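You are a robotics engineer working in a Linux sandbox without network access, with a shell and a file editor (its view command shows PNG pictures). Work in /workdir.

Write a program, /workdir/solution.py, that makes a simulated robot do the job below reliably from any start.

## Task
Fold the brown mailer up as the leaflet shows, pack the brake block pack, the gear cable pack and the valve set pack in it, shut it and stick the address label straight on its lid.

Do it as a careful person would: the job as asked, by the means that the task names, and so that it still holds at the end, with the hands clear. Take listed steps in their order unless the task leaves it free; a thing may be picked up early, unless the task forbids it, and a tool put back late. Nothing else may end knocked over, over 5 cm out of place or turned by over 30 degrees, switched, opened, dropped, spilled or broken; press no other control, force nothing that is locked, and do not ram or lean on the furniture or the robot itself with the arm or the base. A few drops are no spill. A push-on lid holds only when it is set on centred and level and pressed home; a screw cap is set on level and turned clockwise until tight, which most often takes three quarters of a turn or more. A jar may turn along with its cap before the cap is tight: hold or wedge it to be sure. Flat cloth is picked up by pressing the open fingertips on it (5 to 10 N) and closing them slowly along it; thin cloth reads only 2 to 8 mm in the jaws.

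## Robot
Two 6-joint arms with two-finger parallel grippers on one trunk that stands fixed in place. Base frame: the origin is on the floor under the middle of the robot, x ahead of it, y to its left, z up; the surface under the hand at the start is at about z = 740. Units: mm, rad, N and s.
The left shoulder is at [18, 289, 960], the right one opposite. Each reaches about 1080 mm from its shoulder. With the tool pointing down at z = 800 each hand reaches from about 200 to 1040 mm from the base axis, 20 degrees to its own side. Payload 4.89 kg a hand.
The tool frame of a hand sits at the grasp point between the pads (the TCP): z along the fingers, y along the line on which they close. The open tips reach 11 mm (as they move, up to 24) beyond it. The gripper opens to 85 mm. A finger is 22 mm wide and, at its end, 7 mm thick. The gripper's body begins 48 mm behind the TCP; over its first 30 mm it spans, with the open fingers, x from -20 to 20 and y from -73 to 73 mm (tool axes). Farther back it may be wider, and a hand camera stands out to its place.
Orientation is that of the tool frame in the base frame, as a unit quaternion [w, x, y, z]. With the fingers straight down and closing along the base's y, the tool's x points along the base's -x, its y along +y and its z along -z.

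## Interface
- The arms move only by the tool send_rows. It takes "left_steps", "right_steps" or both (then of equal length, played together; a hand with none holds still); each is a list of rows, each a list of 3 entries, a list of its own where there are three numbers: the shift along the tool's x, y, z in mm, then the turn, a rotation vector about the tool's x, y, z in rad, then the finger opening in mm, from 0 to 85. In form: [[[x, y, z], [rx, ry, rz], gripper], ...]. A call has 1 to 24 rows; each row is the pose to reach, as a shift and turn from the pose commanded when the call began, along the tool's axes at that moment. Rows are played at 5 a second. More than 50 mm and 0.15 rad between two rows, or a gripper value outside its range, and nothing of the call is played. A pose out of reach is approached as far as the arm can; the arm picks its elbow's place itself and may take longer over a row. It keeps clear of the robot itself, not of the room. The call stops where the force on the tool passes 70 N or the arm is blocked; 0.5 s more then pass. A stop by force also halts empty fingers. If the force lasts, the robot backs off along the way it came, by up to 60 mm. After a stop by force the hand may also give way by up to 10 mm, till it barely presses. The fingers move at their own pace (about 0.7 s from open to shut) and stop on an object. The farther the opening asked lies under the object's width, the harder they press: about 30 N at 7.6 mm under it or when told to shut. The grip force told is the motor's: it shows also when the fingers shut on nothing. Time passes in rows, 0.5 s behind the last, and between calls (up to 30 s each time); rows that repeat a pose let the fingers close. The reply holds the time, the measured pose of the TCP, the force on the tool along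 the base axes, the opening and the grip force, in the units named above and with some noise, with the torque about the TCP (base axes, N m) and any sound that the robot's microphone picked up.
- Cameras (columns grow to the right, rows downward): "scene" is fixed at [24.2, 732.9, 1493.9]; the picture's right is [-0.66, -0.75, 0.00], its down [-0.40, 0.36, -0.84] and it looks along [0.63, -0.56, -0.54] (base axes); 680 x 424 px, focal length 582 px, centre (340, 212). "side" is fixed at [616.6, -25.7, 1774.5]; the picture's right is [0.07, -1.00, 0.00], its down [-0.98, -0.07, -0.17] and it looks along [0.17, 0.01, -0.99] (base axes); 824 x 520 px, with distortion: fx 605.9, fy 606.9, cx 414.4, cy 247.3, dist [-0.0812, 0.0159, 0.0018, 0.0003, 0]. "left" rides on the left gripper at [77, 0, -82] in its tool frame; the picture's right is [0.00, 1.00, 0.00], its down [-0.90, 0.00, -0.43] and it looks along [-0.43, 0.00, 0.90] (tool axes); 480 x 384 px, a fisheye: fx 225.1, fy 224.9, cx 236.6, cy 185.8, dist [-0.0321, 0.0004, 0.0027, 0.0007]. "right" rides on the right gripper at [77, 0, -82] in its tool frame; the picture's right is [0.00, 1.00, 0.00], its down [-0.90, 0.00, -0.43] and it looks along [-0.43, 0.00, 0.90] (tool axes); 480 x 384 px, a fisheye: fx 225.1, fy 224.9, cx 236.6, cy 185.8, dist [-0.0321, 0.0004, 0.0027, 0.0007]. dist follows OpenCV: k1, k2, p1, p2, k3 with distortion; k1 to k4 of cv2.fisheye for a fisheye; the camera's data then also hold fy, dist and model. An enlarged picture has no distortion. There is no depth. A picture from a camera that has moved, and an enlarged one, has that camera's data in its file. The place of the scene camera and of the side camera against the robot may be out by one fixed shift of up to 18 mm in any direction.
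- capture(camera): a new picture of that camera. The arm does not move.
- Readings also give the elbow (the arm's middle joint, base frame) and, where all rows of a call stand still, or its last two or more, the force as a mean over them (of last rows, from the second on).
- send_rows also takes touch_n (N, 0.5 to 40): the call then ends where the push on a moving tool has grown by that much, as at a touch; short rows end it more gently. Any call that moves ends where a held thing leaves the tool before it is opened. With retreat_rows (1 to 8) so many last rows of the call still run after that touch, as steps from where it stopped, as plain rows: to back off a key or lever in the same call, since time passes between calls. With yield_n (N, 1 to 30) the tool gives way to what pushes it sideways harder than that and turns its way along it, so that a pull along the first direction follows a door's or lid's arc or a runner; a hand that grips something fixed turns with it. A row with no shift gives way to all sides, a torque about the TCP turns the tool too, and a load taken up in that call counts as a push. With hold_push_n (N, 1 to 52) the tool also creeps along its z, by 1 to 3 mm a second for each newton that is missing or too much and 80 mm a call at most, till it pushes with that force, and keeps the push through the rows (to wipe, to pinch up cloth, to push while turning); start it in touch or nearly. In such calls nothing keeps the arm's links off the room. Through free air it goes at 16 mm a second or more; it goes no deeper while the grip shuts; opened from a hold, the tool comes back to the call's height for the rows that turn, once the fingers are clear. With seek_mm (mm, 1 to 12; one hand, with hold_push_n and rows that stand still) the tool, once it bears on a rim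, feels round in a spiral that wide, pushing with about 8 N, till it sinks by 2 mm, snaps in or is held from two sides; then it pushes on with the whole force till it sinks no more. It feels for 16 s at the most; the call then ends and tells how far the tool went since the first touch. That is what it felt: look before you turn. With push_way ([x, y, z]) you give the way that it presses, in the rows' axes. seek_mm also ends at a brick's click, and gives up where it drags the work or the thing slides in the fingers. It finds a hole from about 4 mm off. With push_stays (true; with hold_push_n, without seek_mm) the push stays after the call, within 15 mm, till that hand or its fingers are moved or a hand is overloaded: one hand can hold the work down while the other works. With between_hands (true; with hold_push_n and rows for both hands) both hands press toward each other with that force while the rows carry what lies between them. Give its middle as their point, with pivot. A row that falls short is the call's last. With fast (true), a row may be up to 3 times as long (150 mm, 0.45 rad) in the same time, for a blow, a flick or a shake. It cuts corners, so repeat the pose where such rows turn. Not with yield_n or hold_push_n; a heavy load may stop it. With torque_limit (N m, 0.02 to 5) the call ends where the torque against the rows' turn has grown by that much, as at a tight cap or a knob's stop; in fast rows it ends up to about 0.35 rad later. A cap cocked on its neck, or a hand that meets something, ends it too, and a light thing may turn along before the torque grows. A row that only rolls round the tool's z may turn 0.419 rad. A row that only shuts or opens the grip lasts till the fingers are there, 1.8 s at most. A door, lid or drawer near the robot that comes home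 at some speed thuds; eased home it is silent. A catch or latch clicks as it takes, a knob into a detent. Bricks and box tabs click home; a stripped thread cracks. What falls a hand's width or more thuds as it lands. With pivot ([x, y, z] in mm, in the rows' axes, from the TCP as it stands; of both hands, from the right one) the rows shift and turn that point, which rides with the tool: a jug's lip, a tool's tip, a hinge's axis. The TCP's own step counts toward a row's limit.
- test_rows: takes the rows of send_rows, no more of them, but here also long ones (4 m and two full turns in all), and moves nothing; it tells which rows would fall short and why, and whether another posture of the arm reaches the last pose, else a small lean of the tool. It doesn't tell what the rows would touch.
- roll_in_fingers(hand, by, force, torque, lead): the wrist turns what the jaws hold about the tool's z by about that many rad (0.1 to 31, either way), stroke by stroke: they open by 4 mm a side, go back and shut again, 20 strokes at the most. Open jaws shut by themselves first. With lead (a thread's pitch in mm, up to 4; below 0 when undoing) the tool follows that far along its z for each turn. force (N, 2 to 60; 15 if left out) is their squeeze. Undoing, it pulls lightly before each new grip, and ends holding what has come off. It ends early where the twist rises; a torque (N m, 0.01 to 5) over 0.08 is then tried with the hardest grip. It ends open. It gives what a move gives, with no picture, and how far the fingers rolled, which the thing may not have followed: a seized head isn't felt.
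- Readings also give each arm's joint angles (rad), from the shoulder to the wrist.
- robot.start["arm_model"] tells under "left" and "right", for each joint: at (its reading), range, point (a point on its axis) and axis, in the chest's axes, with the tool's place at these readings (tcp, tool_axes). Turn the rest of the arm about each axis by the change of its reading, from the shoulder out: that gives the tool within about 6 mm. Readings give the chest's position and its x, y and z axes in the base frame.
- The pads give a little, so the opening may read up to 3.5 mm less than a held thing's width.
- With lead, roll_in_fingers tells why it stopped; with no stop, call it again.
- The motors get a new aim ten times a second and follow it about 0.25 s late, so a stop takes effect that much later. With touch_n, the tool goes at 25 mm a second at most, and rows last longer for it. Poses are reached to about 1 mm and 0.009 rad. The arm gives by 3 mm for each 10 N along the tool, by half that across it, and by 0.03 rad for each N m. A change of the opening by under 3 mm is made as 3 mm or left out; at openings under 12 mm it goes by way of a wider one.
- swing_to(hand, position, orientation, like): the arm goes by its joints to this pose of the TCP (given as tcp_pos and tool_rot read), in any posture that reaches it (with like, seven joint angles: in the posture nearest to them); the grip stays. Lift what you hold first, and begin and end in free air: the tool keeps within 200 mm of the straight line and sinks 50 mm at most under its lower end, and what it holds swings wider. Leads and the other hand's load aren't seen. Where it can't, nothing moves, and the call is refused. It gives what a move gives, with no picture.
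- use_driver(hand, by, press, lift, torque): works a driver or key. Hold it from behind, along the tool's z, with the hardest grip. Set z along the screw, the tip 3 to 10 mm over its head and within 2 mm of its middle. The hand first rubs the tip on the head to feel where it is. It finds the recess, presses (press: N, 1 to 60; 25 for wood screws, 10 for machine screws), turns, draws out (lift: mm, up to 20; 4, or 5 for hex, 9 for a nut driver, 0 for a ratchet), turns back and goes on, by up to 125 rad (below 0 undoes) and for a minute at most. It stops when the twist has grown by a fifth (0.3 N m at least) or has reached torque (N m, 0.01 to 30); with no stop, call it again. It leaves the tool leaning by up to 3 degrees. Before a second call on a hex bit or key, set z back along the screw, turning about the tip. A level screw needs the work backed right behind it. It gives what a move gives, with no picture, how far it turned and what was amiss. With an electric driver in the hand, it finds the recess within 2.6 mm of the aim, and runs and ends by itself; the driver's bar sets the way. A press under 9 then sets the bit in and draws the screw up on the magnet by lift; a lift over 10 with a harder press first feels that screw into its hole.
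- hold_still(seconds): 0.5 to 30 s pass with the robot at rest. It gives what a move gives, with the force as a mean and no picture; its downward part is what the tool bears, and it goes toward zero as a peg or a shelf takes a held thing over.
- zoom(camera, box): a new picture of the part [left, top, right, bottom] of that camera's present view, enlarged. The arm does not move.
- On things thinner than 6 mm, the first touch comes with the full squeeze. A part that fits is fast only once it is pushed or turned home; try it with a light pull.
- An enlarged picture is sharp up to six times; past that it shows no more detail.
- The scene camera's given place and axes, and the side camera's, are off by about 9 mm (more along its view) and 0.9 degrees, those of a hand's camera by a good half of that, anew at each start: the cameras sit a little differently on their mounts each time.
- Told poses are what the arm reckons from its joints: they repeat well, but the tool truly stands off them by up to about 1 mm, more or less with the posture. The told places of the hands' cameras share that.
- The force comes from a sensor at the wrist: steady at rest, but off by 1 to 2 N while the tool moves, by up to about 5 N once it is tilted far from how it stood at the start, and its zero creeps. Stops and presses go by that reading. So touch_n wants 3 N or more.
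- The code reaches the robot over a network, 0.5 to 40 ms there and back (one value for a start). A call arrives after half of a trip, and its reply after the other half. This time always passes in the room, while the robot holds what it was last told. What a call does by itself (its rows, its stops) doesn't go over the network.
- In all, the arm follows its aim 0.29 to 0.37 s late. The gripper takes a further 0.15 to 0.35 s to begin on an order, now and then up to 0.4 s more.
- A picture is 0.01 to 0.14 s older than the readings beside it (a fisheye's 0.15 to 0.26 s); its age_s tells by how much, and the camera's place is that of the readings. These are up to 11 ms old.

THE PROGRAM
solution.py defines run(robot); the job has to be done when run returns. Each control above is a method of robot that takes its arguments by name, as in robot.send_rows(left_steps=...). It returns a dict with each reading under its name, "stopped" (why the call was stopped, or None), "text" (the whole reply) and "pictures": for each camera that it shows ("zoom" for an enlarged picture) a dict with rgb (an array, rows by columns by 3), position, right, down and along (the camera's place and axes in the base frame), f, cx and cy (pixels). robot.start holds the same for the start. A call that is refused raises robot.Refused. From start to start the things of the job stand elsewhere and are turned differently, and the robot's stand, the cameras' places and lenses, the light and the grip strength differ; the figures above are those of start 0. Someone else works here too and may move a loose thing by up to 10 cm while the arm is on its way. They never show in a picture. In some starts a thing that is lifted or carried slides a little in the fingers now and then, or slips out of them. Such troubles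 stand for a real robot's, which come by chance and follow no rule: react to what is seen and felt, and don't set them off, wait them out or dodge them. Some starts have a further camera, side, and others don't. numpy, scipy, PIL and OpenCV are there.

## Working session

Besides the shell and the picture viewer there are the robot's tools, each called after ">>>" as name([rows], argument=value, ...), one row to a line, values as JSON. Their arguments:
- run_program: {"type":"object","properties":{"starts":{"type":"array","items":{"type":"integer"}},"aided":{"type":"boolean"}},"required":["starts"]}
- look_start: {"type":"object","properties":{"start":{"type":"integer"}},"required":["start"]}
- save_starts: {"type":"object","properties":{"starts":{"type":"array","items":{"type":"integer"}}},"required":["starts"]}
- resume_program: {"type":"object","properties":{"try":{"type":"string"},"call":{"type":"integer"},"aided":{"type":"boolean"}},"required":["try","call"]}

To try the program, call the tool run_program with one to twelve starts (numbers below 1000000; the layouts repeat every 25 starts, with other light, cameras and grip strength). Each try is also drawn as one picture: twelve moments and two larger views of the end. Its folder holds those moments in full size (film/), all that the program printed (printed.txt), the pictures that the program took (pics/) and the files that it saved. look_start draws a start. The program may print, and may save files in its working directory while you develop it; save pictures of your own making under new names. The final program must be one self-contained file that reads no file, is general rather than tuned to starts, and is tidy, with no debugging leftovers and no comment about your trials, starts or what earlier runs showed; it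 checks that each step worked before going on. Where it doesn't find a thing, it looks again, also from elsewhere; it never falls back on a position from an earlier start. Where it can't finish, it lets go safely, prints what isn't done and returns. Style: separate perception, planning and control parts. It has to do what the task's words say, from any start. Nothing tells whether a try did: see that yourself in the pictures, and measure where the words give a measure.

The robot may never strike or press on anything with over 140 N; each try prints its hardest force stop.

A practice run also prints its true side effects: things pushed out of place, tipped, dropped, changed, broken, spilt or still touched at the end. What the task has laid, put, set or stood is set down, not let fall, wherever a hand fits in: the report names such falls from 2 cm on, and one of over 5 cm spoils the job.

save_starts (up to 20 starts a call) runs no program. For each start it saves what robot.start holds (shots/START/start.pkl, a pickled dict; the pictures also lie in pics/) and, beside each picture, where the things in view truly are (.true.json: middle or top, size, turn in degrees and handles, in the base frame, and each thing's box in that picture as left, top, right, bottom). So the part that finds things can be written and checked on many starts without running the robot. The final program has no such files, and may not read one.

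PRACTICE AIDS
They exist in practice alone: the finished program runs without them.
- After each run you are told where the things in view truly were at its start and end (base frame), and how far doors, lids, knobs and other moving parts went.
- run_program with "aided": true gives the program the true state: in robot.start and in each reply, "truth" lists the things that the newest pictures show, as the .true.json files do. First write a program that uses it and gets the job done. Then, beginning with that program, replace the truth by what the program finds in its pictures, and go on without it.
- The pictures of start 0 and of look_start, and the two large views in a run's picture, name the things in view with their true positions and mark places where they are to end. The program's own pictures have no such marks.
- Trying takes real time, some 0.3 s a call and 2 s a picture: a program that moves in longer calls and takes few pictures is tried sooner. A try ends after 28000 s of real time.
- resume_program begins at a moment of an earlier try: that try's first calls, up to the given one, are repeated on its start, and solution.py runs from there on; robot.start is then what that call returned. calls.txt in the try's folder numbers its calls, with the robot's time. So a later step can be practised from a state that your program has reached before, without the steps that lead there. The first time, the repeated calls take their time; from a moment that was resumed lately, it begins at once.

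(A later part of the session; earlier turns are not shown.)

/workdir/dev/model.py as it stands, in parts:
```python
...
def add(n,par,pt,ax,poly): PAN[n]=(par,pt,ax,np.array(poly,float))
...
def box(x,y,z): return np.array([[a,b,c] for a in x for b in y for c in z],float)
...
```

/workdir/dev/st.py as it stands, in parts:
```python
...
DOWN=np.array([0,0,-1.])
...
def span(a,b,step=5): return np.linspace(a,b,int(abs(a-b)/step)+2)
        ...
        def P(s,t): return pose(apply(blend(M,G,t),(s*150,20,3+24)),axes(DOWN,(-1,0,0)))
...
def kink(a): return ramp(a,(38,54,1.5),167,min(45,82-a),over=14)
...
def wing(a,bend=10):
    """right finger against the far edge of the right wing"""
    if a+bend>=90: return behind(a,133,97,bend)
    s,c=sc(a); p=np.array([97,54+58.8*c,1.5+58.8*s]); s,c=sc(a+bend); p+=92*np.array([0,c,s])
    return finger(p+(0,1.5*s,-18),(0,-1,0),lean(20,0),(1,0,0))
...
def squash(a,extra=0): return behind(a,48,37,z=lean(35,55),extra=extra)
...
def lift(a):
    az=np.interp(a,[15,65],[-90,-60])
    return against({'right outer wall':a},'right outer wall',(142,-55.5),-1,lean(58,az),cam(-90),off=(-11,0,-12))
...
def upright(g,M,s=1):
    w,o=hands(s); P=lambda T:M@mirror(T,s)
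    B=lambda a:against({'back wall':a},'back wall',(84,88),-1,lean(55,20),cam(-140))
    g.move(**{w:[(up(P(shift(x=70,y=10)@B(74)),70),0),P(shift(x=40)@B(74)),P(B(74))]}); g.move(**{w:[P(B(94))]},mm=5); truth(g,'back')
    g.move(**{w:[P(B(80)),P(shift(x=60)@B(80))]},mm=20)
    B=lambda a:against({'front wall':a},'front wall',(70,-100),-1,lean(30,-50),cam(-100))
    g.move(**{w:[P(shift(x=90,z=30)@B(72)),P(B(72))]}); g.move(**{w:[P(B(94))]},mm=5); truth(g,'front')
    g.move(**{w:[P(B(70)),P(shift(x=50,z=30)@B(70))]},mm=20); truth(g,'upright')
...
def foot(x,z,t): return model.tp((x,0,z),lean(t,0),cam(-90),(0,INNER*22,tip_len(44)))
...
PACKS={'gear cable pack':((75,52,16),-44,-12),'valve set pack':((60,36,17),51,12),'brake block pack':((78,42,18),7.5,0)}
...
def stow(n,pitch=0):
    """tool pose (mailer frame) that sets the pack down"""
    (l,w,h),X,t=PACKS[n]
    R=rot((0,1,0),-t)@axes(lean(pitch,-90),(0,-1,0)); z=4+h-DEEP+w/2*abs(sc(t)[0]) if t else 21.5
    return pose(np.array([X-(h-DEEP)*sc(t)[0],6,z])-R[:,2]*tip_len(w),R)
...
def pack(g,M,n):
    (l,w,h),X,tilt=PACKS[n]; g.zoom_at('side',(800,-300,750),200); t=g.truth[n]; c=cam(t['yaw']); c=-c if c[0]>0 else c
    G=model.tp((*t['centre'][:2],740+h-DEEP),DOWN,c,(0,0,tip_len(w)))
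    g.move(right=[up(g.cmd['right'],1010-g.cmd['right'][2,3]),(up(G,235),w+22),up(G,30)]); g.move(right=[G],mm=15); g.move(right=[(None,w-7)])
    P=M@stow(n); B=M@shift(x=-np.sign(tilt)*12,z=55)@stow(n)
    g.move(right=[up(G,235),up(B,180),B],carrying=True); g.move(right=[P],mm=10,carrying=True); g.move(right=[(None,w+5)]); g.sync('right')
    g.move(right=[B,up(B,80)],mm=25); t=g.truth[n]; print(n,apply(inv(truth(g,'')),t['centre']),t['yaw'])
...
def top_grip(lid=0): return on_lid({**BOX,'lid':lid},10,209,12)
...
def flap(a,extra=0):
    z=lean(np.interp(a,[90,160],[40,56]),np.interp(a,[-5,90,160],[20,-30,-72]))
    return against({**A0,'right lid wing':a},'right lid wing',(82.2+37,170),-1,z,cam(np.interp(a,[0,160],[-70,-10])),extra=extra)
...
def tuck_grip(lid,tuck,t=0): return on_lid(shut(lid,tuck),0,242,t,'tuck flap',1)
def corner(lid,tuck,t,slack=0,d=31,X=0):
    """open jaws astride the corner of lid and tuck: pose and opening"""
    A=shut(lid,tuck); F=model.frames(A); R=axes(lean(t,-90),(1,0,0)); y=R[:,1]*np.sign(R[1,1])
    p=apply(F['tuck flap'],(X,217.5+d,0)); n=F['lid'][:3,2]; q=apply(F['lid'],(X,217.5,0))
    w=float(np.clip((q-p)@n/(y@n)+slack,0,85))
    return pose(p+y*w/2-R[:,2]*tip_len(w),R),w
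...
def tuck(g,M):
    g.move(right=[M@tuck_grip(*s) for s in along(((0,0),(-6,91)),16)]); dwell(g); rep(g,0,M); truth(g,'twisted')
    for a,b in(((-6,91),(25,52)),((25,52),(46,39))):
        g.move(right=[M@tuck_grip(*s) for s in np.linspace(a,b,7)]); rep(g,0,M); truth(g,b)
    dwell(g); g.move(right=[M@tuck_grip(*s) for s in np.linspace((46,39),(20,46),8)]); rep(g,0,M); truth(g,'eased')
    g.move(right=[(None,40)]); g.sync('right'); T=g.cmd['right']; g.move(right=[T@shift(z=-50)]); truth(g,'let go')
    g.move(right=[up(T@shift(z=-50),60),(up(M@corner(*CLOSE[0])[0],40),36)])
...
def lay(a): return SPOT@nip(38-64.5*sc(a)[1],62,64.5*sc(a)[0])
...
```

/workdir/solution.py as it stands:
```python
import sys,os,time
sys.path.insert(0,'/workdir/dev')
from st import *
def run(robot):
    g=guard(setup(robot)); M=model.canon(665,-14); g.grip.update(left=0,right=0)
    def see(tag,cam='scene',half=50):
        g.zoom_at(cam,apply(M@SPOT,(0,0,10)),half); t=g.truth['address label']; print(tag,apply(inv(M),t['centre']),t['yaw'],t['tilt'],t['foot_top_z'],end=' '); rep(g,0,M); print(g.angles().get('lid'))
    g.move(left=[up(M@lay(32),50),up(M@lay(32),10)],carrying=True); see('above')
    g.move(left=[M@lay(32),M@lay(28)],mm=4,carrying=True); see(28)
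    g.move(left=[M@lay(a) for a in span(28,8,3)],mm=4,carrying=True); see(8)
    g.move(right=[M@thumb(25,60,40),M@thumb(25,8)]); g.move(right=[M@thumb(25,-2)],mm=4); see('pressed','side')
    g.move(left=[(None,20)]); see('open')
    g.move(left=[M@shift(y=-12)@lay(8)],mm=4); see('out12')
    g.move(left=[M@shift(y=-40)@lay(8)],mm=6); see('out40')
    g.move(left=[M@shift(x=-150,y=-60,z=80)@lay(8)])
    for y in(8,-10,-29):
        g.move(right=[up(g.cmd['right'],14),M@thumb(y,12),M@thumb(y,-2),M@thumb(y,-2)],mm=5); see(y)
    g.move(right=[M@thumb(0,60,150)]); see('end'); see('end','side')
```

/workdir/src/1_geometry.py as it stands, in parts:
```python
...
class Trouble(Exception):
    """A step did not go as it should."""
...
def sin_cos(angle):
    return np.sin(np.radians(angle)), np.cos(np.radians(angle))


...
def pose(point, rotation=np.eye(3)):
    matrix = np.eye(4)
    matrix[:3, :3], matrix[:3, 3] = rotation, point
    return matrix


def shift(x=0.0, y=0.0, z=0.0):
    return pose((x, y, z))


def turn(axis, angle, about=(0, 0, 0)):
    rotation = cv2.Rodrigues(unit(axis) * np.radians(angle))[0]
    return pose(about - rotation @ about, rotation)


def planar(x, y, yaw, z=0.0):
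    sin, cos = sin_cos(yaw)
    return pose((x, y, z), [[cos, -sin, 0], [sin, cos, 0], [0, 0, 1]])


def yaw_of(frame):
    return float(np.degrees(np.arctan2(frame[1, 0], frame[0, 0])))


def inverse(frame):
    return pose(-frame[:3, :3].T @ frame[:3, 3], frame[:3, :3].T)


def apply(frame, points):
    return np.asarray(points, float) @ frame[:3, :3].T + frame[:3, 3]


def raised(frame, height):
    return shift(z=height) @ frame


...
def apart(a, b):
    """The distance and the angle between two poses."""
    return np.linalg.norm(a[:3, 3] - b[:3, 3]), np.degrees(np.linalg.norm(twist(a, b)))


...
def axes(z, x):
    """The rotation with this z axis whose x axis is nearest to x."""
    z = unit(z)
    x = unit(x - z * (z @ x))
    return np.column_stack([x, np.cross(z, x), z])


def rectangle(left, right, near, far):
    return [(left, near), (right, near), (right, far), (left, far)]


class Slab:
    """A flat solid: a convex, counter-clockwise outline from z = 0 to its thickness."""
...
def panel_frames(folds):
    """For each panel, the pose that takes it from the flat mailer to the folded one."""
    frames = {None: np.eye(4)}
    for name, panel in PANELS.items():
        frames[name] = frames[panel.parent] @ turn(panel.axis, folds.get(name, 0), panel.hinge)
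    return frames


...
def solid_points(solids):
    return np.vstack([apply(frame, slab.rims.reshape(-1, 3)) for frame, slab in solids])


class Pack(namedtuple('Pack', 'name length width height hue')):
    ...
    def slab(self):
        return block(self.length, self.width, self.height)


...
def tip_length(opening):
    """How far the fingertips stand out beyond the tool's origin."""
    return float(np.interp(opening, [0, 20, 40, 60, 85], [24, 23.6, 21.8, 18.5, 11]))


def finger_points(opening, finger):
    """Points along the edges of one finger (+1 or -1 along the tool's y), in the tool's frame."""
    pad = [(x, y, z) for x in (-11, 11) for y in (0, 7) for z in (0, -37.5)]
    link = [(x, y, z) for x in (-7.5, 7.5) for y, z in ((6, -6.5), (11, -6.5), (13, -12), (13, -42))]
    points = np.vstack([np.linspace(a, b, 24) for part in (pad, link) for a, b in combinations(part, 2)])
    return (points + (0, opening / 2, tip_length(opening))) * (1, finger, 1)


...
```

View /workdir/pics/t.png

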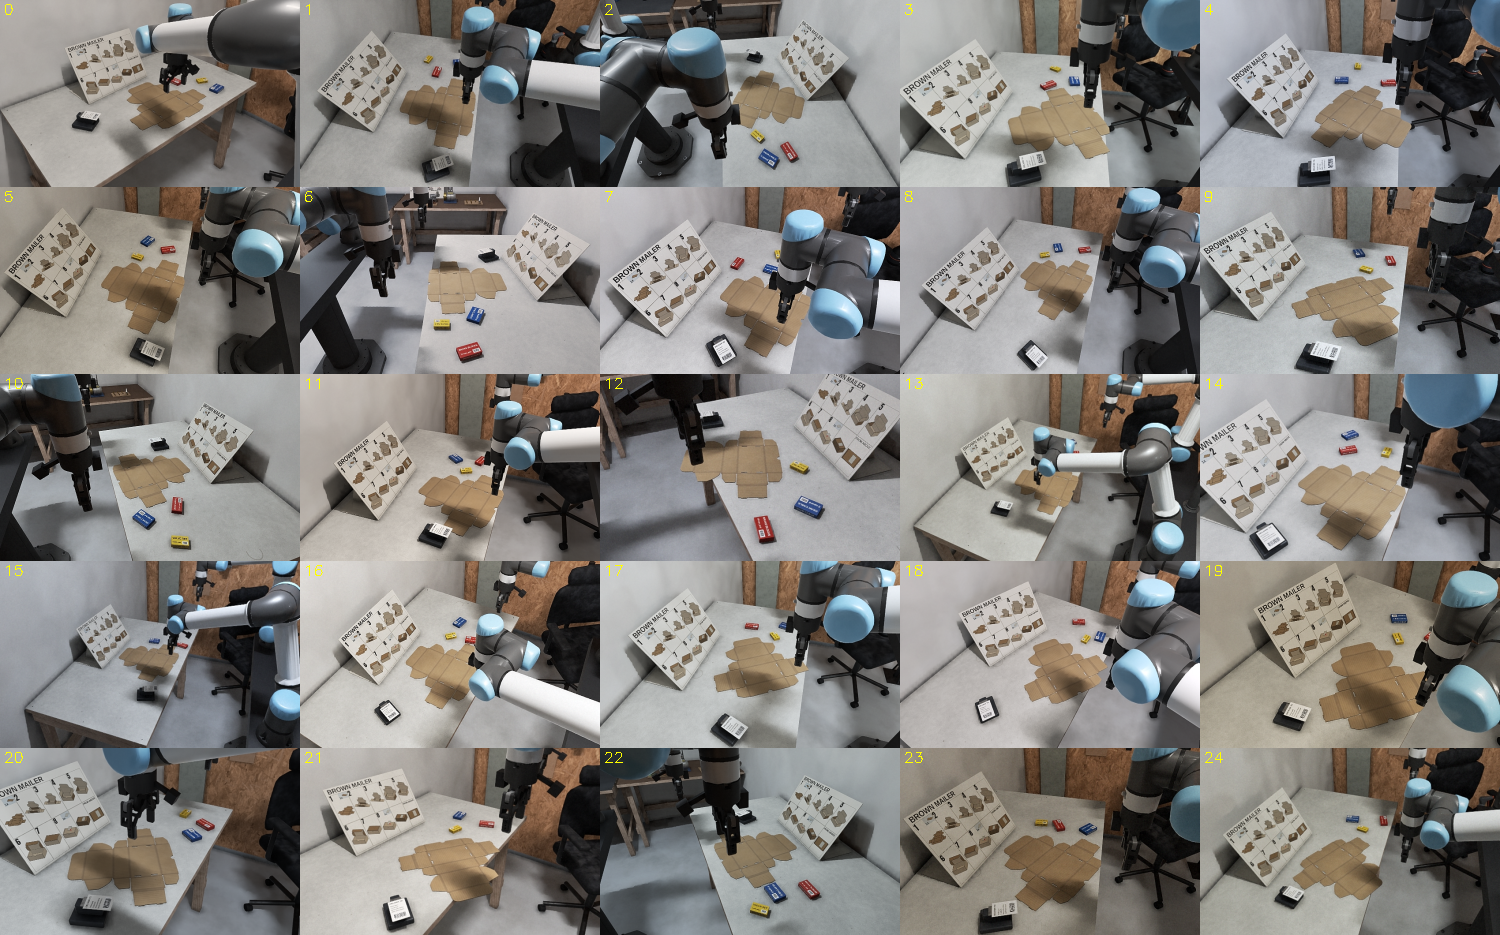

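```bash
cd /workdir; cat > src/3_planning.py <<'E'
# ======================================================================================
# Planning: hand paths in the frames of the things, and room on the table
# ======================================================================================
# Paths at the mailer are written for the right hand at the right side; mirrored() gives
# the left hand's. Card springs back, so each crease is bent past its mark and held there.

Waypoint = namedtuple('Waypoint', 'pose opening step wait')
Hold = namedtuple('Hold', 'pose opening force', defaults=(0, 20))

SETTING_TIME = 3.0
FINGER_TIME = 0.8


def path(poses, step=40, opening=None, wait=0.0):
    """Waypoints through the poses at step mm a row, resting at the last one for wait seconds."""
    poses = list(poses)
    openings = [opening] * len(poses) if np.ndim(opening) == 0 else opening
    waits = [0.0] * (len(poses) - 1) + [wait]
    return [Waypoint(frame, width, step, rest) for frame, width, rest in zip(poses, openings, waits)]


def placed(frame, waypoints):
    return [point._replace(pose=frame @ point.pose) for point in waypoints]


def mirrored(frame):
    return np.diag([-1.0, 1, 1, 1]) @ frame @ np.diag([1.0, -1, 1, 1])


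def for_hand(hand, frame):
    return frame if hand == 'right' else mirrored(frame)


def attitude(lean, towards, camera):
    """A hand leaning from upright towards one azimuth, with its camera at another."""
    (sin, cos), (y, x) = sin_cos(lean), sin_cos(towards)
    return axes((-sin * x, -sin * y, -cos), np.array([*sin_cos(camera)[::-1], 0]))


def tool(point, rotation, opening=0, offset=(0, 0, 0)):
    """The hand's pose with the middle of its fingertips, moved by offset, at the point."""
    return pose(point - rotation @ np.add(offset, (0, 0, tip_length(opening))), rotation)


def fingertip(point, push, rotation):
    """The shut hand just touching, in the direction push, the plane through the point."""
    tip = np.vstack([finger_points(0, finger) for finger in (1, -1)]) - (0, 0, tip_length(0))
    reach = (tip[tip[:, 2] >= -12] @ rotation.T @ push).max()
    return tool(point - reach * push, rotation)


def against(folds, name, spot, rotation, opening=0, finger=0, offset=(0, 0, 0)):
    """The hand with a fingertip (0 for both) against a panel's outer face, at a spot of the flat mailer."""
    panel = panel_frames(folds)[name]
    hand = tool(apply(panel, (*spot, 0)), rotation, opening, np.add(offset, (0, finger * (opening / 2 + 3), 0)))
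    points = np.vstack([finger_points(opening, side) for side in (1, -1) if side * finger >= 0])
    points = apply(inverse(panel) @ hand, points)
    depth = points[PANELS[name].slab.distance(points) <= 0, 2].max()
    return pose(-depth * panel[:3, 2]) @ hand


def along_keys(keys, count):
    """Even steps from each row of numbers to the next."""
    return [row for a, b in zip(keys, keys[1:]) for row in np.linspace(a, b, count)]


# ---- Places to look from

HOME = tool((235, -35, 190), attitude(22, 0, -90))
LOOKOUTS = (tool((90, -40, 230), attitude(5, 0, -120)), tool((150, 30, 240), attitude(10, 0, -10)),
            tool((330, 40, 200), attitude(10, -90, -90)))


def over_thing(thing, height):
    """A pose from which the hand's camera sees a thing on the table from nearby."""
    x, y = thing[:2, 3]
    lean = np.interp(x, [780, 1000], [0, 30])
    return tool((x - 0.8 * lean, y, TABLE + height), attitude(lean, 180, 180))


# ---- The long walls. The mailer's front overhangs the table, so a finger gets under it.

BACK_WALL_HOLD = Hold(fingertip((10, 88, CARD), DOWN, attitude(20, 180, 180)))
FLAT_HOLD = Hold(fingertip((-15, 25, CARD), DOWN, attitude(40, 180, 180)))
BASE_HOLD = Hold(fingertip((10, -7, CARD), DOWN, attitude(40, 180, -90)), force=21)
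SIDE_HOLD = Hold(tool((-172, 9, CARD), attitude(21, 180, 180), 56, (11, 0, 0)), opening=56)


def ramp(angle, hinge, length, lean, depth=10, press=0.0):
    """The fingertip under a panel that points to the front from its hinge, raised by angle."""
    rotation = attitude(lean, -90, -90)
    sin, cos = sin_cos(angle)
    normal, outward = np.array([0, sin, cos]), np.array([0, -cos, sin])
    if angle < 90 - lean:
        return tool(hinge + length * outward - CARD / 2 * normal, rotation, offset=(-11, 0, -depth))
    return fingertip(hinge + (length - depth) * outward + (press - CARD / 2) * normal, normal, rotation)


def behind(angle, radius, x, rotation, bend=0.0, press=0.0):
    """The fingertip behind the back wall, or behind the lid, which leads the wall by bend."""
    wall = min(radius, 58.8)
    sin, cos = sin_cos(angle)
    point = np.array([x, 54 + wall * cos, CARD / 2 + wall * sin])
    if radius > wall:
        sin, cos = sin_cos(angle + bend)
        point += (radius - wall) * np.array([0, cos, sin])
    normal = np.array([0, -sin, cos])
    return fingertip(point + (press - CARD / 2) * normal, normal, rotation)


def plan_back_crease():
    """Rock the base up about the back crease, so that the lid later stands off the table."""
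    def under(angle):
        return ramp(angle, (38, 54, CARD / 2), 167, min(45, 82 - angle), depth=14)

    start, end = shift(y=-22) @ under(-3), shift(y=-30) @ under(14)
    return (path([raised(start, 130), raised(start, 60)], opening=0) + path([start], 15)
            + path(map(under, span(-3, 62, 4)), 15, wait=SETTING_TIME)
            + path([*map(under, span(62, 14, 6)), end], 20) + path([shift(y=-20, z=100) @ end]))


def plan_front_wall():
    def under(angle, press=0.0):
        return ramp(angle, (38, -54, CARD / 2), 58.8, np.interp(angle, [45, 120], [45, 15]), press=press)

    start = shift(y=-22) @ under(-8)
    return (path([raised(start, 130), raised(start, 60)], opening=0) + path([start, under(-8)], 15)
            + path([*map(under, span(-8, 155, 5)), under(155, 4.5)], 8, wait=SETTING_TIME)
            + path([*map(under, span(155, 75, 10)), shift(y=-15, z=70) @ under(75)]))


def at_wing(angle, bend):
    """The fingertip against the far edge of the right wing, with the back wall at angle."""
    rotation = attitude(20, 0, 0)
    if angle + bend >= 90:
        return behind(angle, 133, 97, rotation, bend)
    (wall_sin, wall_cos), (sin, cos) = sin_cos(angle), sin_cos(angle + bend)
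    point = (97, 54 + 58.8 * wall_cos + 92 * cos + CARD / 2 * sin, CARD / 2 + 58.8 * wall_sin + 92 * sin - 18)
    return fingertip(point, np.array([0, -1.0, 0]), rotation)


def reach_wing(angle):
    start = shift(y=15) @ at_wing(angle, 0)
    return path([shift(x=110, z=100) @ start, raised(start, 70), start], opening=0)


def plan_back_lift(rest):
    """Pull the lid up from its rest angle, so that the back wall stays half raised."""
    low = rest - 7
    return (reach_wing(low)
            + path([at_wing(a, min(10, a - low)) for a in span(low, 82, 4)], 14, wait=SETTING_TIME)
            + path([at_wing(a, 0) for a in span(85, 33, 6)], 20) + reach_wing(33)[::-1])


def on_back_wall(angle, radius=48, press=0.0):
    return behind(angle, radius, 37, attitude(35, 55, 0), press=press)


def plan_back_wall(rest):
    """Pull the lid over to the front, slide down to the back wall and press that far over."""
    def slide(part):
        rotation = attitude(20 + 15 * part, 55 * part, 0)
        return behind(124 + 14 * part, 133 - 85 * part, 97 - 60 * min(1, 1.5 * part), rotation, 10 * (1 - part))

    low = rest - 8
    return (reach_wing(low) + path([at_wing(a, min(10, a - low)) for a in span(low, 124, 4)], 14)
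            + path(map(slide, np.linspace(0, 1, 14)), 10)
            + path([*map(on_back_wall, span(138, 155, 3)), on_back_wall(155, press=4.5)], wait=SETTING_TIME))


def plan_lid_recline():
    """The left hand leaves its hold and bends the lid back, while the back wall is pressed over."""
    def under(angle):
        sin, cos = sin_cos(155)
        return ramp(angle, (-25, 54 + 58.8 * cos, CARD / 2 + 58.8 * sin), 157.5, min(45, 85 - angle), depth=14)

    start, end = shift(y=-25) @ under(20), shift(y=-40) @ under(38)
    return (path([raised(SIDE_HOLD.pose, 40)])
            + path([shift(-30, -130, 60) @ SIDE_HOLD.pose, shift(x=-120) @ start, start], opening=0)
            + path(map(under, span(20, 76, 4)), 15, wait=SETTING_TIME)
            + path([*map(under, span(76, 38, 6)), end], 20) + path([shift(x=-170, z=40) @ end]))


def plan_back_release():
    ease = [on_back_wall(155 - 65 * part, 48 - 20 * part) for part in np.linspace(0, 1, 8)]
    away = shift(70, 45) @ ease[-1]
    return path([*ease, away], 12) + path([shift(x=120, z=60) @ away])


# ---- The ears and the side walls

INSIDE_HOLD = Hold(fingertip((-38, 0, CARD), DOWN, attitude(11, 205, -122)))
FIRM_INSIDE_HOLD = INSIDE_HOLD._replace(force=28)
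STANDING = {'front wall': 88, 'back wall': 88, 'lid': -22}
INNER_FINGER = -1
SPREAD = 44


def plan_ears():
    def back_ear(angle):
        lean, towards = np.interp(angle, [20, 80], [45, 40]), np.interp(angle, [-35, 20, 80, 150], [30, 5, -10, -55])
        rotation = attitude(lean, towards, np.interp(angle, [0, 80], [-125, -100]))
        return against({**STANDING, 'right back ear': angle}, 'right back ear', (125, 76), rotation)

    def front_ear(angle):
        rotation = attitude(np.interp(angle, [60, 150], [24, 38]), np.interp(angle, [110, 150], [0, 12]), -100)
        return against({**STANDING, 'right front ear': angle}, 'right front ear', (125, -76), rotation)

    waypoints = []
    for ear, outward in ((back_ear, 8), (front_ear, -8)):
        start = shift(35, outward) @ ear(-35)
        waypoints += (path([shift(x=50, z=90) @ start, raised(start, 30)], opening=0) + path([start], 15)
                      + path(map(ear, span(-35, 149, 8)), 14, wait=SETTING_TIME)
                      + path([*map(ear, span(149, 70, 12)), shift(x=60, z=70) @ ear(70)], 25))
    return waypoints


def plan_uprighting():
    """Folding the ears pulls the long walls outwards: nudge them back."""
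    def back(angle):
        return against({'back wall': angle}, 'back wall', (84, 88), attitude(55, 20, -140))

    def front(angle):
        return against({'front wall': angle}, 'front wall', (70, -100), attitude(30, -50, -100))

    return (path([shift(70, 10, 70) @ back(74), shift(x=40) @ back(74), back(74)], opening=0)
            + path([back(94)], 5, wait=0.4) + path([back(80), shift(x=60) @ back(80)], 20)
            + path([shift(x=90, z=30) @ front(72), front(72)])
            + path([front(94)], 5, wait=0.4) + path([front(70), shift(x=50, z=30) @ front(70)], 20))


def plan_side_crease():
    """Lift the side by its overhanging front edge, so that its far end stays off the table."""
    def under(angle):
        rotation = attitude(58, np.interp(angle, [15, 65], [-90, -60]), -90)
        return against({'right outer wall': angle}, 'right outer wall', (142, -55.5), rotation, offset=(-11, 0, -12))

    start, end = shift(y=-25) @ under(-8), shift(y=-35) @ under(16)
    return (path([shift(x=40, z=130) @ start, raised(start, 40)], opening=0) + path([start], 20)
            + path(map(under, span(-8, 66, 4)), 12, wait=SETTING_TIME)
            + path([*map(under, span(66, 16, 6)), end], 20) + path([shift(40, -20, 110) @ end]))


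def plan_side_wall(rest):
    """Raise the side from its rest angle, roll its inner wall over the ears and down into the box."""
    def heave(angle):
        opening = np.interp(angle, [55, 85], [0, SPREAD])
        spot = (np.interp(angle, [15, 50], [208, 193]), 0)
        rotation = attitude(np.interp(angle, [35, 90], [45, 25]), 0, -90)
        return against({'right outer wall': angle}, 'right inner wall', spot, rotation, opening, INNER_FINGER), opening

    def roll(angle):
        rotation = attitude(np.interp(angle, [0, 60, 110], [25, 15, 8]), 0, -90)
        folds = {'right outer wall': 90, 'right wall top': angle}
        return against(folds, 'right inner wall', (195, 0), rotation, SPREAD, INNER_FINGER)

    low = rest - 7
    poses, openings = zip(*map(heave, span(low, 90, 4)))
    start = shift(x=28) @ poses[0]
    return (path([shift(x=20, z=110) @ start, raised(start, 40)], opening=0) + path([start], 15)
            + path(poses, 12, openings) + path(map(roll, span(0, 80, 5)), 8)
            + path([inner_finger(*key) for key in ((52, 55, 6), (53, 20, 0), (56, 11, -5), (66, 11, -5))], 6))


def inner_finger(x, z, lean):
    return tool((x, 0, z), attitude(lean, 0, -90), SPREAD, (0, INNER_FINGER * SPREAD / 2, 0))


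def plan_side_latch():
    """Push the inner wall out and down, then press on the wall's top: the tabs click into the base."""
    def on_top(z):
        return tool((87.5, 0, z), attitude(0, 0, -90))

    out_and_down = ((66, 11, -5), (72, 13, -5), (92, 22, -5), (93, 23, -5), (94, 18, -5), (95, 9, -5))
    return (path([inner_finger(*key) for key in out_and_down], 2, SPREAD, wait=0.4)
            + path([inner_finger(72, 12, -5), inner_finger(72, 75, 0)])
            + path([on_top(72)], opening=0, wait=FINGER_TIME) + path([on_top(55)], 3, wait=0.8)
            + path([on_top(110)]))


# ---- The packs

GRIP_DEPTH = 8.5
CARRY_HEIGHT = 30
Slot = namedtuple('Slot', 'x tilt')
# The outer packs go in tilted, so that the hand leans clear of the side walls. The fingers
# find no room beside the middle one, which is let go just above its neighbours.
SLOTS = dict(zip(PACKS, (Slot(-49, -12), Slot(44, 12), Slot(-5, 0))))
SLOT_Y = 6


def pack_grip(pack):
    """The hand's pose in the frame of the pack that it holds."""
    return tool((0, 0, pack.height - GRIP_DEPTH), attitude(0, 0, 0), pack.width)


def pack_in_box(pack):
    """The pose at which a pack is let go in the mailer."""
    x, tilt = SLOTS[pack]
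    sin = sin_cos(tilt)[0]
    height = CARD + 1 + abs(sin) * pack.width / 2 if tilt else CARD + 19.5 - (pack.height - GRIP_DEPTH)
    return shift(x, SLOT_Y, height) @ turn((0, 1, 0), -tilt) @ planar(0, 0, -90)


def above_slot(pack):
    return shift(x=-np.sign(SLOTS[pack].tilt) * 12, z=55) @ pack_in_box(pack)


def facing_robot(thing):
    """A thing that looks the same from both ends, described with its x axis towards the robot."""
    return thing if thing[0, 0] < 0 else thing @ planar(0, 0, 180)


# ---- The lid

OPEN_BOX = {'front wall': 90, 'back wall': 90,
            **{f'{side} {name}': 90 for side in HANDS
               for name in ('front ear', 'back ear', 'outer wall', 'wall top', 'inner wall')}}
WALL_PINCH = tool((90, -13, 40), attitude(30, -90, -90))
FRONT_PINCH = tool((35, -54, 40), attitude(0, 0, 0))
RIM_HOLD = Hold(tool((-95, -5, 62), attitude(23, 180, 180), 60, (-3, 0, 0)), opening=60, force=22)


def lid_frames(lid, tuck=0.0):
    return panel_frames({**OPEN_BOX, 'lid': lid, 'tuck': tuck})


def lid_pinch(lid):
    """The left jaws across the top of the lid, reaching over the tuck."""
    return lid_frames(lid)['lid'] @ tool((10, 209, CARD / 2), attitude(90, 102, 180))


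def plan_lid_pinch(lid):
    """Ends with the left jaws shut on the lid."""
    pinch = lid_pinch(lid)
    return (path([shift(x=-200, z=80) @ pinch, raised(pinch, 80)], opening=60) + path([pinch], 20)
            + path([pinch], opening=0, wait=FINGER_TIME))


def plan_lid_uprighting(lid):
    """The left hand takes the reclining lid where it can reach it, and bends it upright."""
    pinch = shift(y=28) @ lid_pinch(0)
    return (path([shift(x=-200, z=90) @ pinch, raised(pinch, 90)], opening=85) + path([pinch], 20)
            + path([lid_pinch(0)], 5, 4) + path([lid_pinch(0)], opening=0, wait=FINGER_TIME)
            + path(map(lid_pinch, span(0, 25, 4)), wait=SETTING_TIME) + path(map(lid_pinch, span(25, 0, 4))))


def plan_lid_release():
    pinch = lid_pinch(0)
    return path([pinch], opening=50, wait=FINGER_TIME) + path([raised(pinch, 80), shift(x=-200, z=80) @ pinch])


def plan_wing():
    def push(angle):
        lean, towards = np.interp(angle, [90, 160], [40, 56]), np.interp(angle, [-5, 90, 160], [20, -30, -72])
        rotation = attitude(lean, towards, np.interp(angle, [0, 160], [-70, -10]))
        return against({**OPEN_BOX, 'right wing': angle}, 'right wing', (119, 170), rotation)

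    start = shift(y=12) @ push(-10)
    return (path([shift(x=70) @ start, start], opening=0)
            + path(map(push, span(-10, 160, 8)), 12, wait=SETTING_TIME)
            + path([*map(push, span(160, 75, 12)), shift(x=70) @ push(75)], 25))


def tuck_pinch(lid, tuck):
    return lid_frames(lid, tuck)['tuck'] @ tool((0, 242, CARD / 2), attitude(90, 90, 0))


def plan_tuck(lid):
    """Twist the tuck over, and pull the lid forward by it so that it stays leaning over the box."""
    pinch, end = tuck_pinch(lid, 0), tuck_pinch(20, 46)
    twist_over = along_keys(((lid, 0), (-6, 91)), 16)
    pull = along_keys(((-6, 91), (25, 52), (46, 39)), 7)
    ease = along_keys(((46, 39), (20, 46)), 8)
    back_off = end @ shift(z=-50)
    return (path([shift(x=200, z=50) @ pinch, raised(pinch, 50)], opening=40) + path([pinch], 15)
            + path([pinch], opening=0, wait=FINGER_TIME)
            + path([tuck_pinch(*key) for key in twist_over], wait=SETTING_TIME)
            + path([tuck_pinch(*key) for key in pull], wait=SETTING_TIME)
            + path([tuck_pinch(*key) for key in ease]) + path([end], opening=40, wait=FINGER_TIME)
            + path([back_off, shift(x=150, z=30) @ back_off]))


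def astride_corner(lid, tuck, lean, slack=0.0):
    """The pose and opening with one fingertip on the tuck and the other on the lid."""
    frames, rotation = lid_frames(lid, tuck), attitude(lean, -90, 0)
    across = rotation[:, 1] * np.sign(rotation[1, 1])
    on_tuck, crease = apply(frames['tuck'], (0, 248.5, 0)), apply(frames['lid'], (0, 217.5, 0))
    normal = frames['lid'][:3, 2]
    opening = float(np.clip((crease - on_tuck) @ normal / (across @ normal) + slack, 0, 85))
    return tool(on_tuck + across * opening / 2, rotation, opening), opening


def on_lid(lid, opening, press=0.0):
    """The pose and opening with the rear fingertip on the lid."""
    rotation = attitude(25, -90, 0)
    across = rotation[:, 1] * np.sign(rotation[1, 1])
    point = apply(lid_frames(lid)['lid'], (0, 177.5, press))
    return tool(point - across * opening / 2, rotation, opening), opening


def plan_shutting(lid, tuck):
    """Curl the tuck under between the fingers, lead it in behind the front wall and press the lid down."""
    keys = ((lid, tuck, 0, 12), (max(lid, 40), max(tuck, 55), 0, 10), (48, 80, 5, 6), (50, 121, 18, 0),
            (62, 121, 25, 0), (70, 116, 25, 0))
    poses, openings = zip(*[astride_corner(*key) for key in along_keys(keys, 7)])
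    presses, press_openings = zip(on_lid(71, 56), on_lid(76, 66), on_lid(90, 66), on_lid(90, 66, 5))
    return (path([shift(x=170, z=60) @ poses[0], raised(poses[0], 50)], opening=openings[0])
            + path(poses[:1], 15) + path(poses, 8, openings) + path(presses, 3, press_openings, wait=SETTING_TIME)
            + path([raised(presses[-1], 25)], 8) + path([raised(presses[-1], 90)]))


# ---- The label

LABEL_SPOT = shift(x=18, z=60.4) @ turn((1, 0, 0), 1.3)
LABEL_DROOP = 32


def nip(y=-26.0, z=0.0):
    """The jaws above and below the label's lower end."""
    return tool((0, y, z), attitude(62, -90, 180))


def plan_label_nip():
    start = nip(-66, 4)
    return (path([raised(start @ shift(z=-40), 70), start], opening=30) + path([nip(z=4)], 10)
            + path([nip(z=4)], opening=0, wait=FINGER_TIME))


def plan_label_peel():
    return path([nip(-24, 14), nip(-20, 29), nip(-18, 54)], 5) + path([nip(-18, 94)], 10)


def laying(angle):
    """The jaws with the label's far end on the lid and the label rising to them at angle."""
    sin, cos = sin_cos(angle)
    return nip(38 - 64.5 * cos, 64.5 * sin)


def thumb(y, z):
    return tool((0, y, z), attitude(15, 0, -90))


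def plan_dabs():
    """Press the label down, spot by spot, from the end that is already stuck."""
    waypoints = []
    for y in (25, 11, -3, -17, -30):
        waypoints += path([thumb(y, 12)], 15) + path([thumb(y, -3)], 5, wait=0.6) + path([thumb(y, 12)], 8)
    return waypoints


# ---- Room on the table

OVERHANG = 21
BALANCE = shift(y=55)
PUSH_SPOTS = {(-175, 0): 'left inner wall', (175, 0): 'right inner wall', (-120, 0): 'left outer wall',
              (120, 0): 'right outer wall', (-50, -70): 'front wall', (50, -70): 'front wall',
              (0, 170): 'lid', (0, 230): 'tuck'}
LOW_SWEEP = Slab(rectangle(-255, 255, -120, 30), 0)
HIGH_SWEEP = Slab(rectangle(-350, 350, -120, 30), 0)


class Room:
    """Plans where on the table the flat mailer is folded and by which way it is dragged there.

    edge is a frame on the table's front edge, turned like a mailer whose front is along it.
    """

    CELL, HALF = 4, 100

    def __init__(self, edge):
        self.edge = edge
        cells = np.arange(-self.HALF, self.HALF + 1) * self.CELL
        grid = np.stack(np.meshgrid(cells, cells, indexing='ij'), axis=-1)
        self.field = np.min([panel.slab.distance(grid) for panel in PANELS.values()], axis=0)
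        self.corners = np.vstack([panel.slab.rims[0] for panel in PANELS.values()])[::4]

    def station(self, along, inset=0.0):
        """The mailer's pose at a place along the edge, with its front overhanging unless it is inset."""
        return self.edge @ shift(along, 54 - OVERHANG + inset)

    def depth(self, points):
        """How far points lie behind the table's edge."""
        return apply(inverse(self.edge), points)[..., 1]

    def along(self, thing):
        return apply(inverse(self.edge), thing[:3, 3])[0]

    def gaps(self, mailers, points):
        """How near the flat mailer comes to each point, over all these poses."""
        local = np.einsum('mji,mpj->mpi', mailers[:, :3, :3], points - mailers[:, None, :3, 3])
        cells = np.clip(np.rint(local[..., :2] / self.CELL).astype(int) + self.HALF, 0, 2 * self.HALF)
        return self.field[cells[..., 0], cells[..., 1]].min(axis=0)

    @staticmethod
    def leg(start, end, parts):
        """Poses on the way from start to end, turning about the mailer's point of balance."""
        a, b = start @ BALANCE, end @ BALANCE
        yaw, by = yaw_of(a), yaw_of(inverse(a) @ b)
        return np.array([planar(*(a + part * (b - a))[:2, 3], yaw + part * by, TABLE) @ inverse(BALANCE)
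                         for part in parts])

    @staticmethod
    def length(start, end):
        distance, angle = apart(start @ BALANCE, end @ BALANCE)
        return distance + 2.6 * angle

    def routes(self, mailer, station):
        """Ways to the station, as lists of poses: straight, or by a place where the mailer turns."""
        yield [mailer, station]
        start, end = mailer @ BALANCE, station @ BALANCE
        by = yaw_of(inverse(start) @ end)
        for x, y, part in product((-40, 0, 40, 80), (-80, -40, 0, 40, 80), (0, 0.5, 1)):
            via = planar(end[0, 3] + x, (start[1, 3] + end[1, 3]) / 2 + y, yaw_of(start) + part * by, TABLE)
            yield [mailer, via @ inverse(BALANCE), station]

    def sweep(self, route):
        return np.vstack([self.leg(a, b, span(0, 1, 14 / (1 + self.length(a, b)))) for a, b in zip(route, route[1:])])

    def in_the_way(self, route, sweep, thing, margin):
        """Whether the mailer on its route, or a hand at the station, comes too near a thing's points."""
        at_start = self.gaps(sweep[:1], thing).min()
        return (self.gaps(sweep, thing).min() < min(margin, at_start - 4)
                or LOW_SWEEP.distance(apply(inverse(route[-1]), thing)).min() < margin)

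    def plan(self, mailer, packs, label, places=None):
        """The best route to a station, and the packs that have to make way for it."""
        stand = solid_points([(label @ STAND_FOOT[0], STAND_FOOT[1])])[::3]
        tall = solid_points([(label, LABEL)])
        things = {pack: solid_points([(frame, pack.slab)])[::4] for pack, frame in packs.items()}
        farthest = max(self.depth(apply(mailer, self.corners)).max(), 320) + 10
        best = (np.inf, None, None)
        for along in places or range(-60, 150, 15):
            station = self.station(along)
            if HIGH_SWEEP.distance(apply(inverse(station), tall)).min() < 15:
                continue
            for route in self.routes(mailer, station):
                cost = sum(self.length(a, b) + 80 for a, b in zip(route, route[1:])) + 0.5 * abs(along)
                if cost >= best[0]:
                    continue
                sweep = self.sweep(route)
                reach = max(self.depth(apply(frame, self.corners)).max() for frame in sweep[::2])
                if reach > farthest or self.in_the_way(route, sweep, stand, 20):
                    continue
                blocking = [pack for pack, points in things.items() if self.in_the_way(route, sweep, points, 15)]
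                best = min(best, (cost + 500 * len(blocking), route, blocking), key=lambda option: option[0])
        if best[1] is None:
            raise Trouble('there is no room to bring the mailer to the edge of the table')
        return best[1:]

    def parking(self, pack, packs, route):
        """The nearest free pose for a pack that is in the way of the route."""
        sweep, start = self.sweep(route), packs[pack]
        others = [frame[:3, 3] for other, frame in packs.items() if other is not pack]
        outermost = max(self.along(frame) for frame in packs.values()) + 50
        spots = [self.edge @ planar(along, depth, -90) for along in np.arange(outermost, 0, -20)
                 for depth in range(80, 320, 20)]
        for spot in sorted(spots, key=lambda spot: apart(spot, start)[0]):
            crowded = any(abs(x) < 90 and abs(y) < 80 for x, y, _ in apply(inverse(spot), np.reshape(others, (-1, 3))))
            points = solid_points([(spot, pack.slab)])[::4]
            if spot[0, 3] < 890 and not crowded and not self.in_the_way(route, sweep, points, 25):
                return spot
        raise Trouble(f'there is no free place for the {pack.name}')

    def stroke(self, mailer, goal, folds):
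        """For each hand, the fingertip's points for one drag of the mailer towards the goal."""
        part = min(1.0, 130 / max(self.length(mailer, goal), 1))
        poses = self.leg(mailer, goal, np.linspace(0, part * 1.25, 7))
        frames = panel_frames({**folds, 'base': 0})
        tracks = [np.array([apply(frame, (*spot, CARD)) for frame in poses])
                  for spot, name in PUSH_SPOTS.items() if frames[name][2, 2] > 0.99]
        tracks = [track for track in tracks if self.depth(track).min() > 15 and track[:, 0].max() < 900]
        pairs = [((left - right)[:, 1].min(), left, right) for left, right in permutations(tracks, 2)]
        spread, left, right = max(pairs, key=lambda pair: pair[0], default=(0, None, None))
        if spread < 190:
            raise Trouble('the hands find no places to drag the mailer by')
        return {'left': left, 'right': right}
E
cat > dev/build.py <<'E'
import glob,sys
def source(): return '\n\n'.join(open(f).read() for f in sorted(glob.glob('/workdir/src/[1-5]_*.py')))
def load():
    import types; m=types.ModuleType('sol'); open('/tmp/sol_dev.py','w').write(source()); exec(compile(source(),'/tmp/sol_dev.py','exec'),m.__dict__); return m
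if __name__=='__main__':
    tail=''.join('\n\n'+open(f).read() for f in sys.argv[1:])
    open('/workdir/solution.py','w').write(source()+tail)
E
cat > dev/t5.py <<'E'
import sys,json,time; sys.path.insert(0,'/workdir/dev')
import build,numpy as np; S=build.load()
import st
print('INNER',st.INNER)
for n,a,b in(('wall',st.WALL_HOLD,S.BACK_WALL_HOLD.pose),('in',st.IN_HOLD,S.INSIDE_HOLD.pose),('rim',st.RIM_HOLD,S.RIM_HOLD.pose),('kink',st.kink(20),S.ramp(20,(38,54,1.5),167,45,14)),('front',st.front(120,2),S.ramp(120,(38,-54,1.5),58.8,15,press=2)),('wing',st.wing(50),S.at_wing(50,10)),('sq',st.squash(150),S.on_back_wall(150)),('foot',st.foot(56,11,-5),S.inner_finger(56,11,-5)),('top',st.top_grip(5),S.lid_pinch(5)),('tuck',st.tuck_grip(5,40),S.tuck_pinch(5,40)),('corner',st.corner(50,117,18)[0],S.astride_corner(50,117,18)[0]),('push',st.push(80,66,2)[0],S.on_lid(80,66,2)[0]),('lay',st.lay(20),S.LABEL_SPOT@S.laying(20)),('ear',st.ear(149,1),[w for w in S.plan_ears() if w.wait][0].pose),('lift',st.lift(66),[w for w in S.plan_side_crease() if w.wait][0].pose),('flap',st.flap(160),[w for w in S.plan_wing() if w.wait][0].pose),('stow',st.stow('gear cable pack'),S.mirrored(S.pack_in_box(S.PACKS[1])@S.pack_grip(S.PACKS[1])))):
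    print(n,np.round(S.apart(a,b),2),end='; ')
print()
L=json.load(open('/workdir/dev/layouts.json'))
for i,l in L.items():
    e=min((590,640,690),key=lambda v:abs(v-l['edge'][1])); R=S.Room(S.planar(e,0,-90,740)); P=lambda v,z=740:S.planar(v[0],v[1],v[3],z)
    M=P(l['brown mailer']); packs={p:P(l[p.name]) for p in S.PACKS}; t=time.time()
    try:
        route,bl=R.plan(M,packs,P(l['address label'],800)); o=''
        for p in bl: s=R.parking(p,packs,route); o+=f' park {p.name[:4]} {packs[p][:2,3].round()}->{s[:2,3].round()}'; packs[p]=s
        n=0; m=M
        for g in route[1:]:
            while R.length(m,g)>1: k=R.stroke(m,g,{}); n+=1; m=R.leg(m,g,[min(1,130/R.length(m,g))])[0]
        print(i,[(*r[:2,3].round().astype(int).tolist(),round(S.yaw_of(r))) for r in route],n,o,round(time.time()-t,1))
    except S.Trouble as x: print(i,x)
E
python3 dev/t5.py
```

```text
INNER 1
wall [0. 0.]; in [0. 0.]; rim [0. 0.]; kink [0. 0.]; front [0. 0.]; wing [0. 0.]; sq [0. 0.]; foot [44.  0.]; top [0. 0.]; tuck [0. 0.]; corner [0. 0.]; push [0. 0.]; lay [0. 0.]; ear [0. 0.]; lift [0.2 0. ]; flap [0.2 0. ]; stow [0.2 0. ]; 
0 the hands find no places to drag the mailer by
1 [(717, 28, -91), (663, -8, -90), (623, -45, -90)] 2  0.1
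2 the hands find no places to drag the mailer by
3 [(724, 15, -62), (623, 0, -90)] 2  0.1
4 the hands find no places to drag the mailer by
5 [(709, 27, -100), (623, -60, -90)] 2  park brak [ 703. -271.]->[ 730. -328.] park valv [ 857. -177.]->[ 850. -238.] 0.5
6 the hands find no places to drag the mailer by
7 the hands find no places to drag the mailer by
8 [(735, -37, -104), (623, 0, -90)] 2  0.1
9 the hands find no places to drag the mailer by
10 the hands find no places to drag the mailer by
11 the hands find no places to drag the mailer by
12 the hands find no places to drag the mailer by
13 [(682, 117, -87), (623, 60, -90)] 1  park brak [ 671. -225.]->[ 670. -259.] park valv [811. -87.]->[ 810. -119.] 1.0
14 the hands find no places to drag the mailer by
15 [(755, -42, -94), (623, -120, -90)] 2  park brak [ 650. -278.]->[ 770. -241.] park gear [ 863. -274.]->[ 870. -301.] 0.2
16 the hands find no places to drag the mailer by
17 the hands find no places to drag the mailer by
18 [(762, -54, -121), (673, -30, -90)] 2  0.1
19 the hands find no places to drag the mailer by
20 the hands find no places to drag the mailer by
21 the hands find no places to drag the mailer by
22 [(763, -85, -86), (623, 0, -90)] 2  0.1
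23 [(738, -36, -116), (623, 0, -90)] 2  0.1
24 the hands find no places to drag the mailer by
```

```bash
cd /workdir; python3 - <<'E'
import re
f='src/3_planning.py'; s=open(f).read()
s=s.replace('INNER_FINGER = -1','INNER_FINGER = 1')
a=s.index('PUSH_SPOTS = '); b=s.index('LOW_SWEEP')
s=s[:a]+'OVERDRAG = 1.25\n'+s[b:]
a=s.index('    def stroke(')
s=s[:a]+'''    def stroke(self, mailer, goal, folds):
        """For each hand, the fingertip's points for one drag of the mailer towards the goal.

        The fingertips slip on the card, so they go farther than the mailer is to go.
        """
        part = min(1.0, 130 / max(self.length(mailer, goal), 1))
        poses = self.leg(mailer, goal, np.linspace(0, part * OVERDRAG, 7))
        slip = inverse(self.leg(mailer, goal, [part])[0]) @ poses[-1]
        frames = panel_frames({**folds, 'base': 0})
        flat = [panel.slab for name, panel in PANELS.items() if frames[name][2, 2] > 0.99]
        spots = np.array([(x, y, CARD) for x in range(-200, 201, 10) for y in range(-100, 251, 10)], float)
        for points, margin in ((np.eye(4), 20), (slip, 5)):
            spots = spots[np.min([slab.distance(apply(points, spots)) for slab in flat], axis=0) < -margin]
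        tracks = np.stack([apply(frame, spots) for frame in poses], axis=1)
        tracks = tracks[(self.depth(tracks).min(axis=1) > 15) & (tracks[..., 0].max(axis=1) < 890)]
        offsets = tracks[:, None] - tracks[None]
        spread = np.minimum(offsets[..., 1].min(axis=2), 260) - 0.1 * np.abs(offsets[..., 0]).max(axis=2)
        if spread.max(initial=0) < 180:
            raise Trouble('the hands find no places to drag the mailer by')
        return dict(zip(HANDS, tracks[list(np.unravel_index(spread.argmax(), spread.shape))]))
'''
open(f,'w').write(s)
E
python3 dev/t5.py | tail -25
```

```text
0 [(746, -34, -92), (623, 0, -90)] 2  0.1
1 [(717, 28, -91), (663, -8, -90), (623, -45, -90)] 2  0.1
2 [(797, -63, -118), (623, 0, -90)] 3  0.2
3 [(724, 15, -62), (623, 0, -90)] 2  0.1
4 [(861, 42, 68), (819, 18, 68), (673, 15, -90)] 5  park brak [ 702. -214.]->[ 720. -293.] 1.8
5 [(709, 27, -100), (623, -60, -90)] 2  park brak [ 703. -271.]->[ 730. -328.] park valv [ 857. -177.]->[ 850. -238.] 0.6
6 [(697, 26, -86), (623, 30, -90)] 1  0.1
7 [(741, 47, -101), (673, 0, -90)] 1  0.1
8 [(735, -37, -104), (623, 0, -90)] 2  0.1
9 [(823, -62, 43), (623, 0, -90)] 4  0.3
10 [(730, -56, -85), (623, 0, -90)] 2  0.2
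11 [(704, -12, -100), (623, 0, -90)] 1  0.2
12 the hands find no places to drag the mailer by
13 [(682, 117, -87), (623, 60, -90)] 1  park brak [ 671. -225.]->[ 670. -259.] park valv [811. -87.]->[ 810. -119.] 1.2
14 [(720, -95, -100), (623, -45, -90)] 2  0.1
15 [(755, -42, -94), (623, -120, -90)] 2  park brak [ 650. -278.]->[ 770. -241.] park gear [ 863. -274.]->[ 870. -301.] 0.3
16 [(739, -6, -90), (623, 0, -90)] 1  0.1
17 [(783, 23, -147), (623, 0, -90)] 3  0.2
18 [(762, -54, -121), (673, -30, -90)] 2  0.1
19 [(743, 77, -128), (623, 0, -90)] 2  0.1
20 [(784, 73, -54), (623, 45, -90)] 2  park gear [ 684. -160.]->[ 770. -214.] 1.9
21 [(846, -23, 52), (720, -62, -19), (723, -30, -90)] 4  0.2
22 [(763, -85, -86), (623, 0, -90)] 2  0.2
23 [(738, -36, -116), (623, 0, -90)] 2  0.2
24 [(867, 99, 60), (674, 80, -15), (673, 60, -90)] 6  1.1
```

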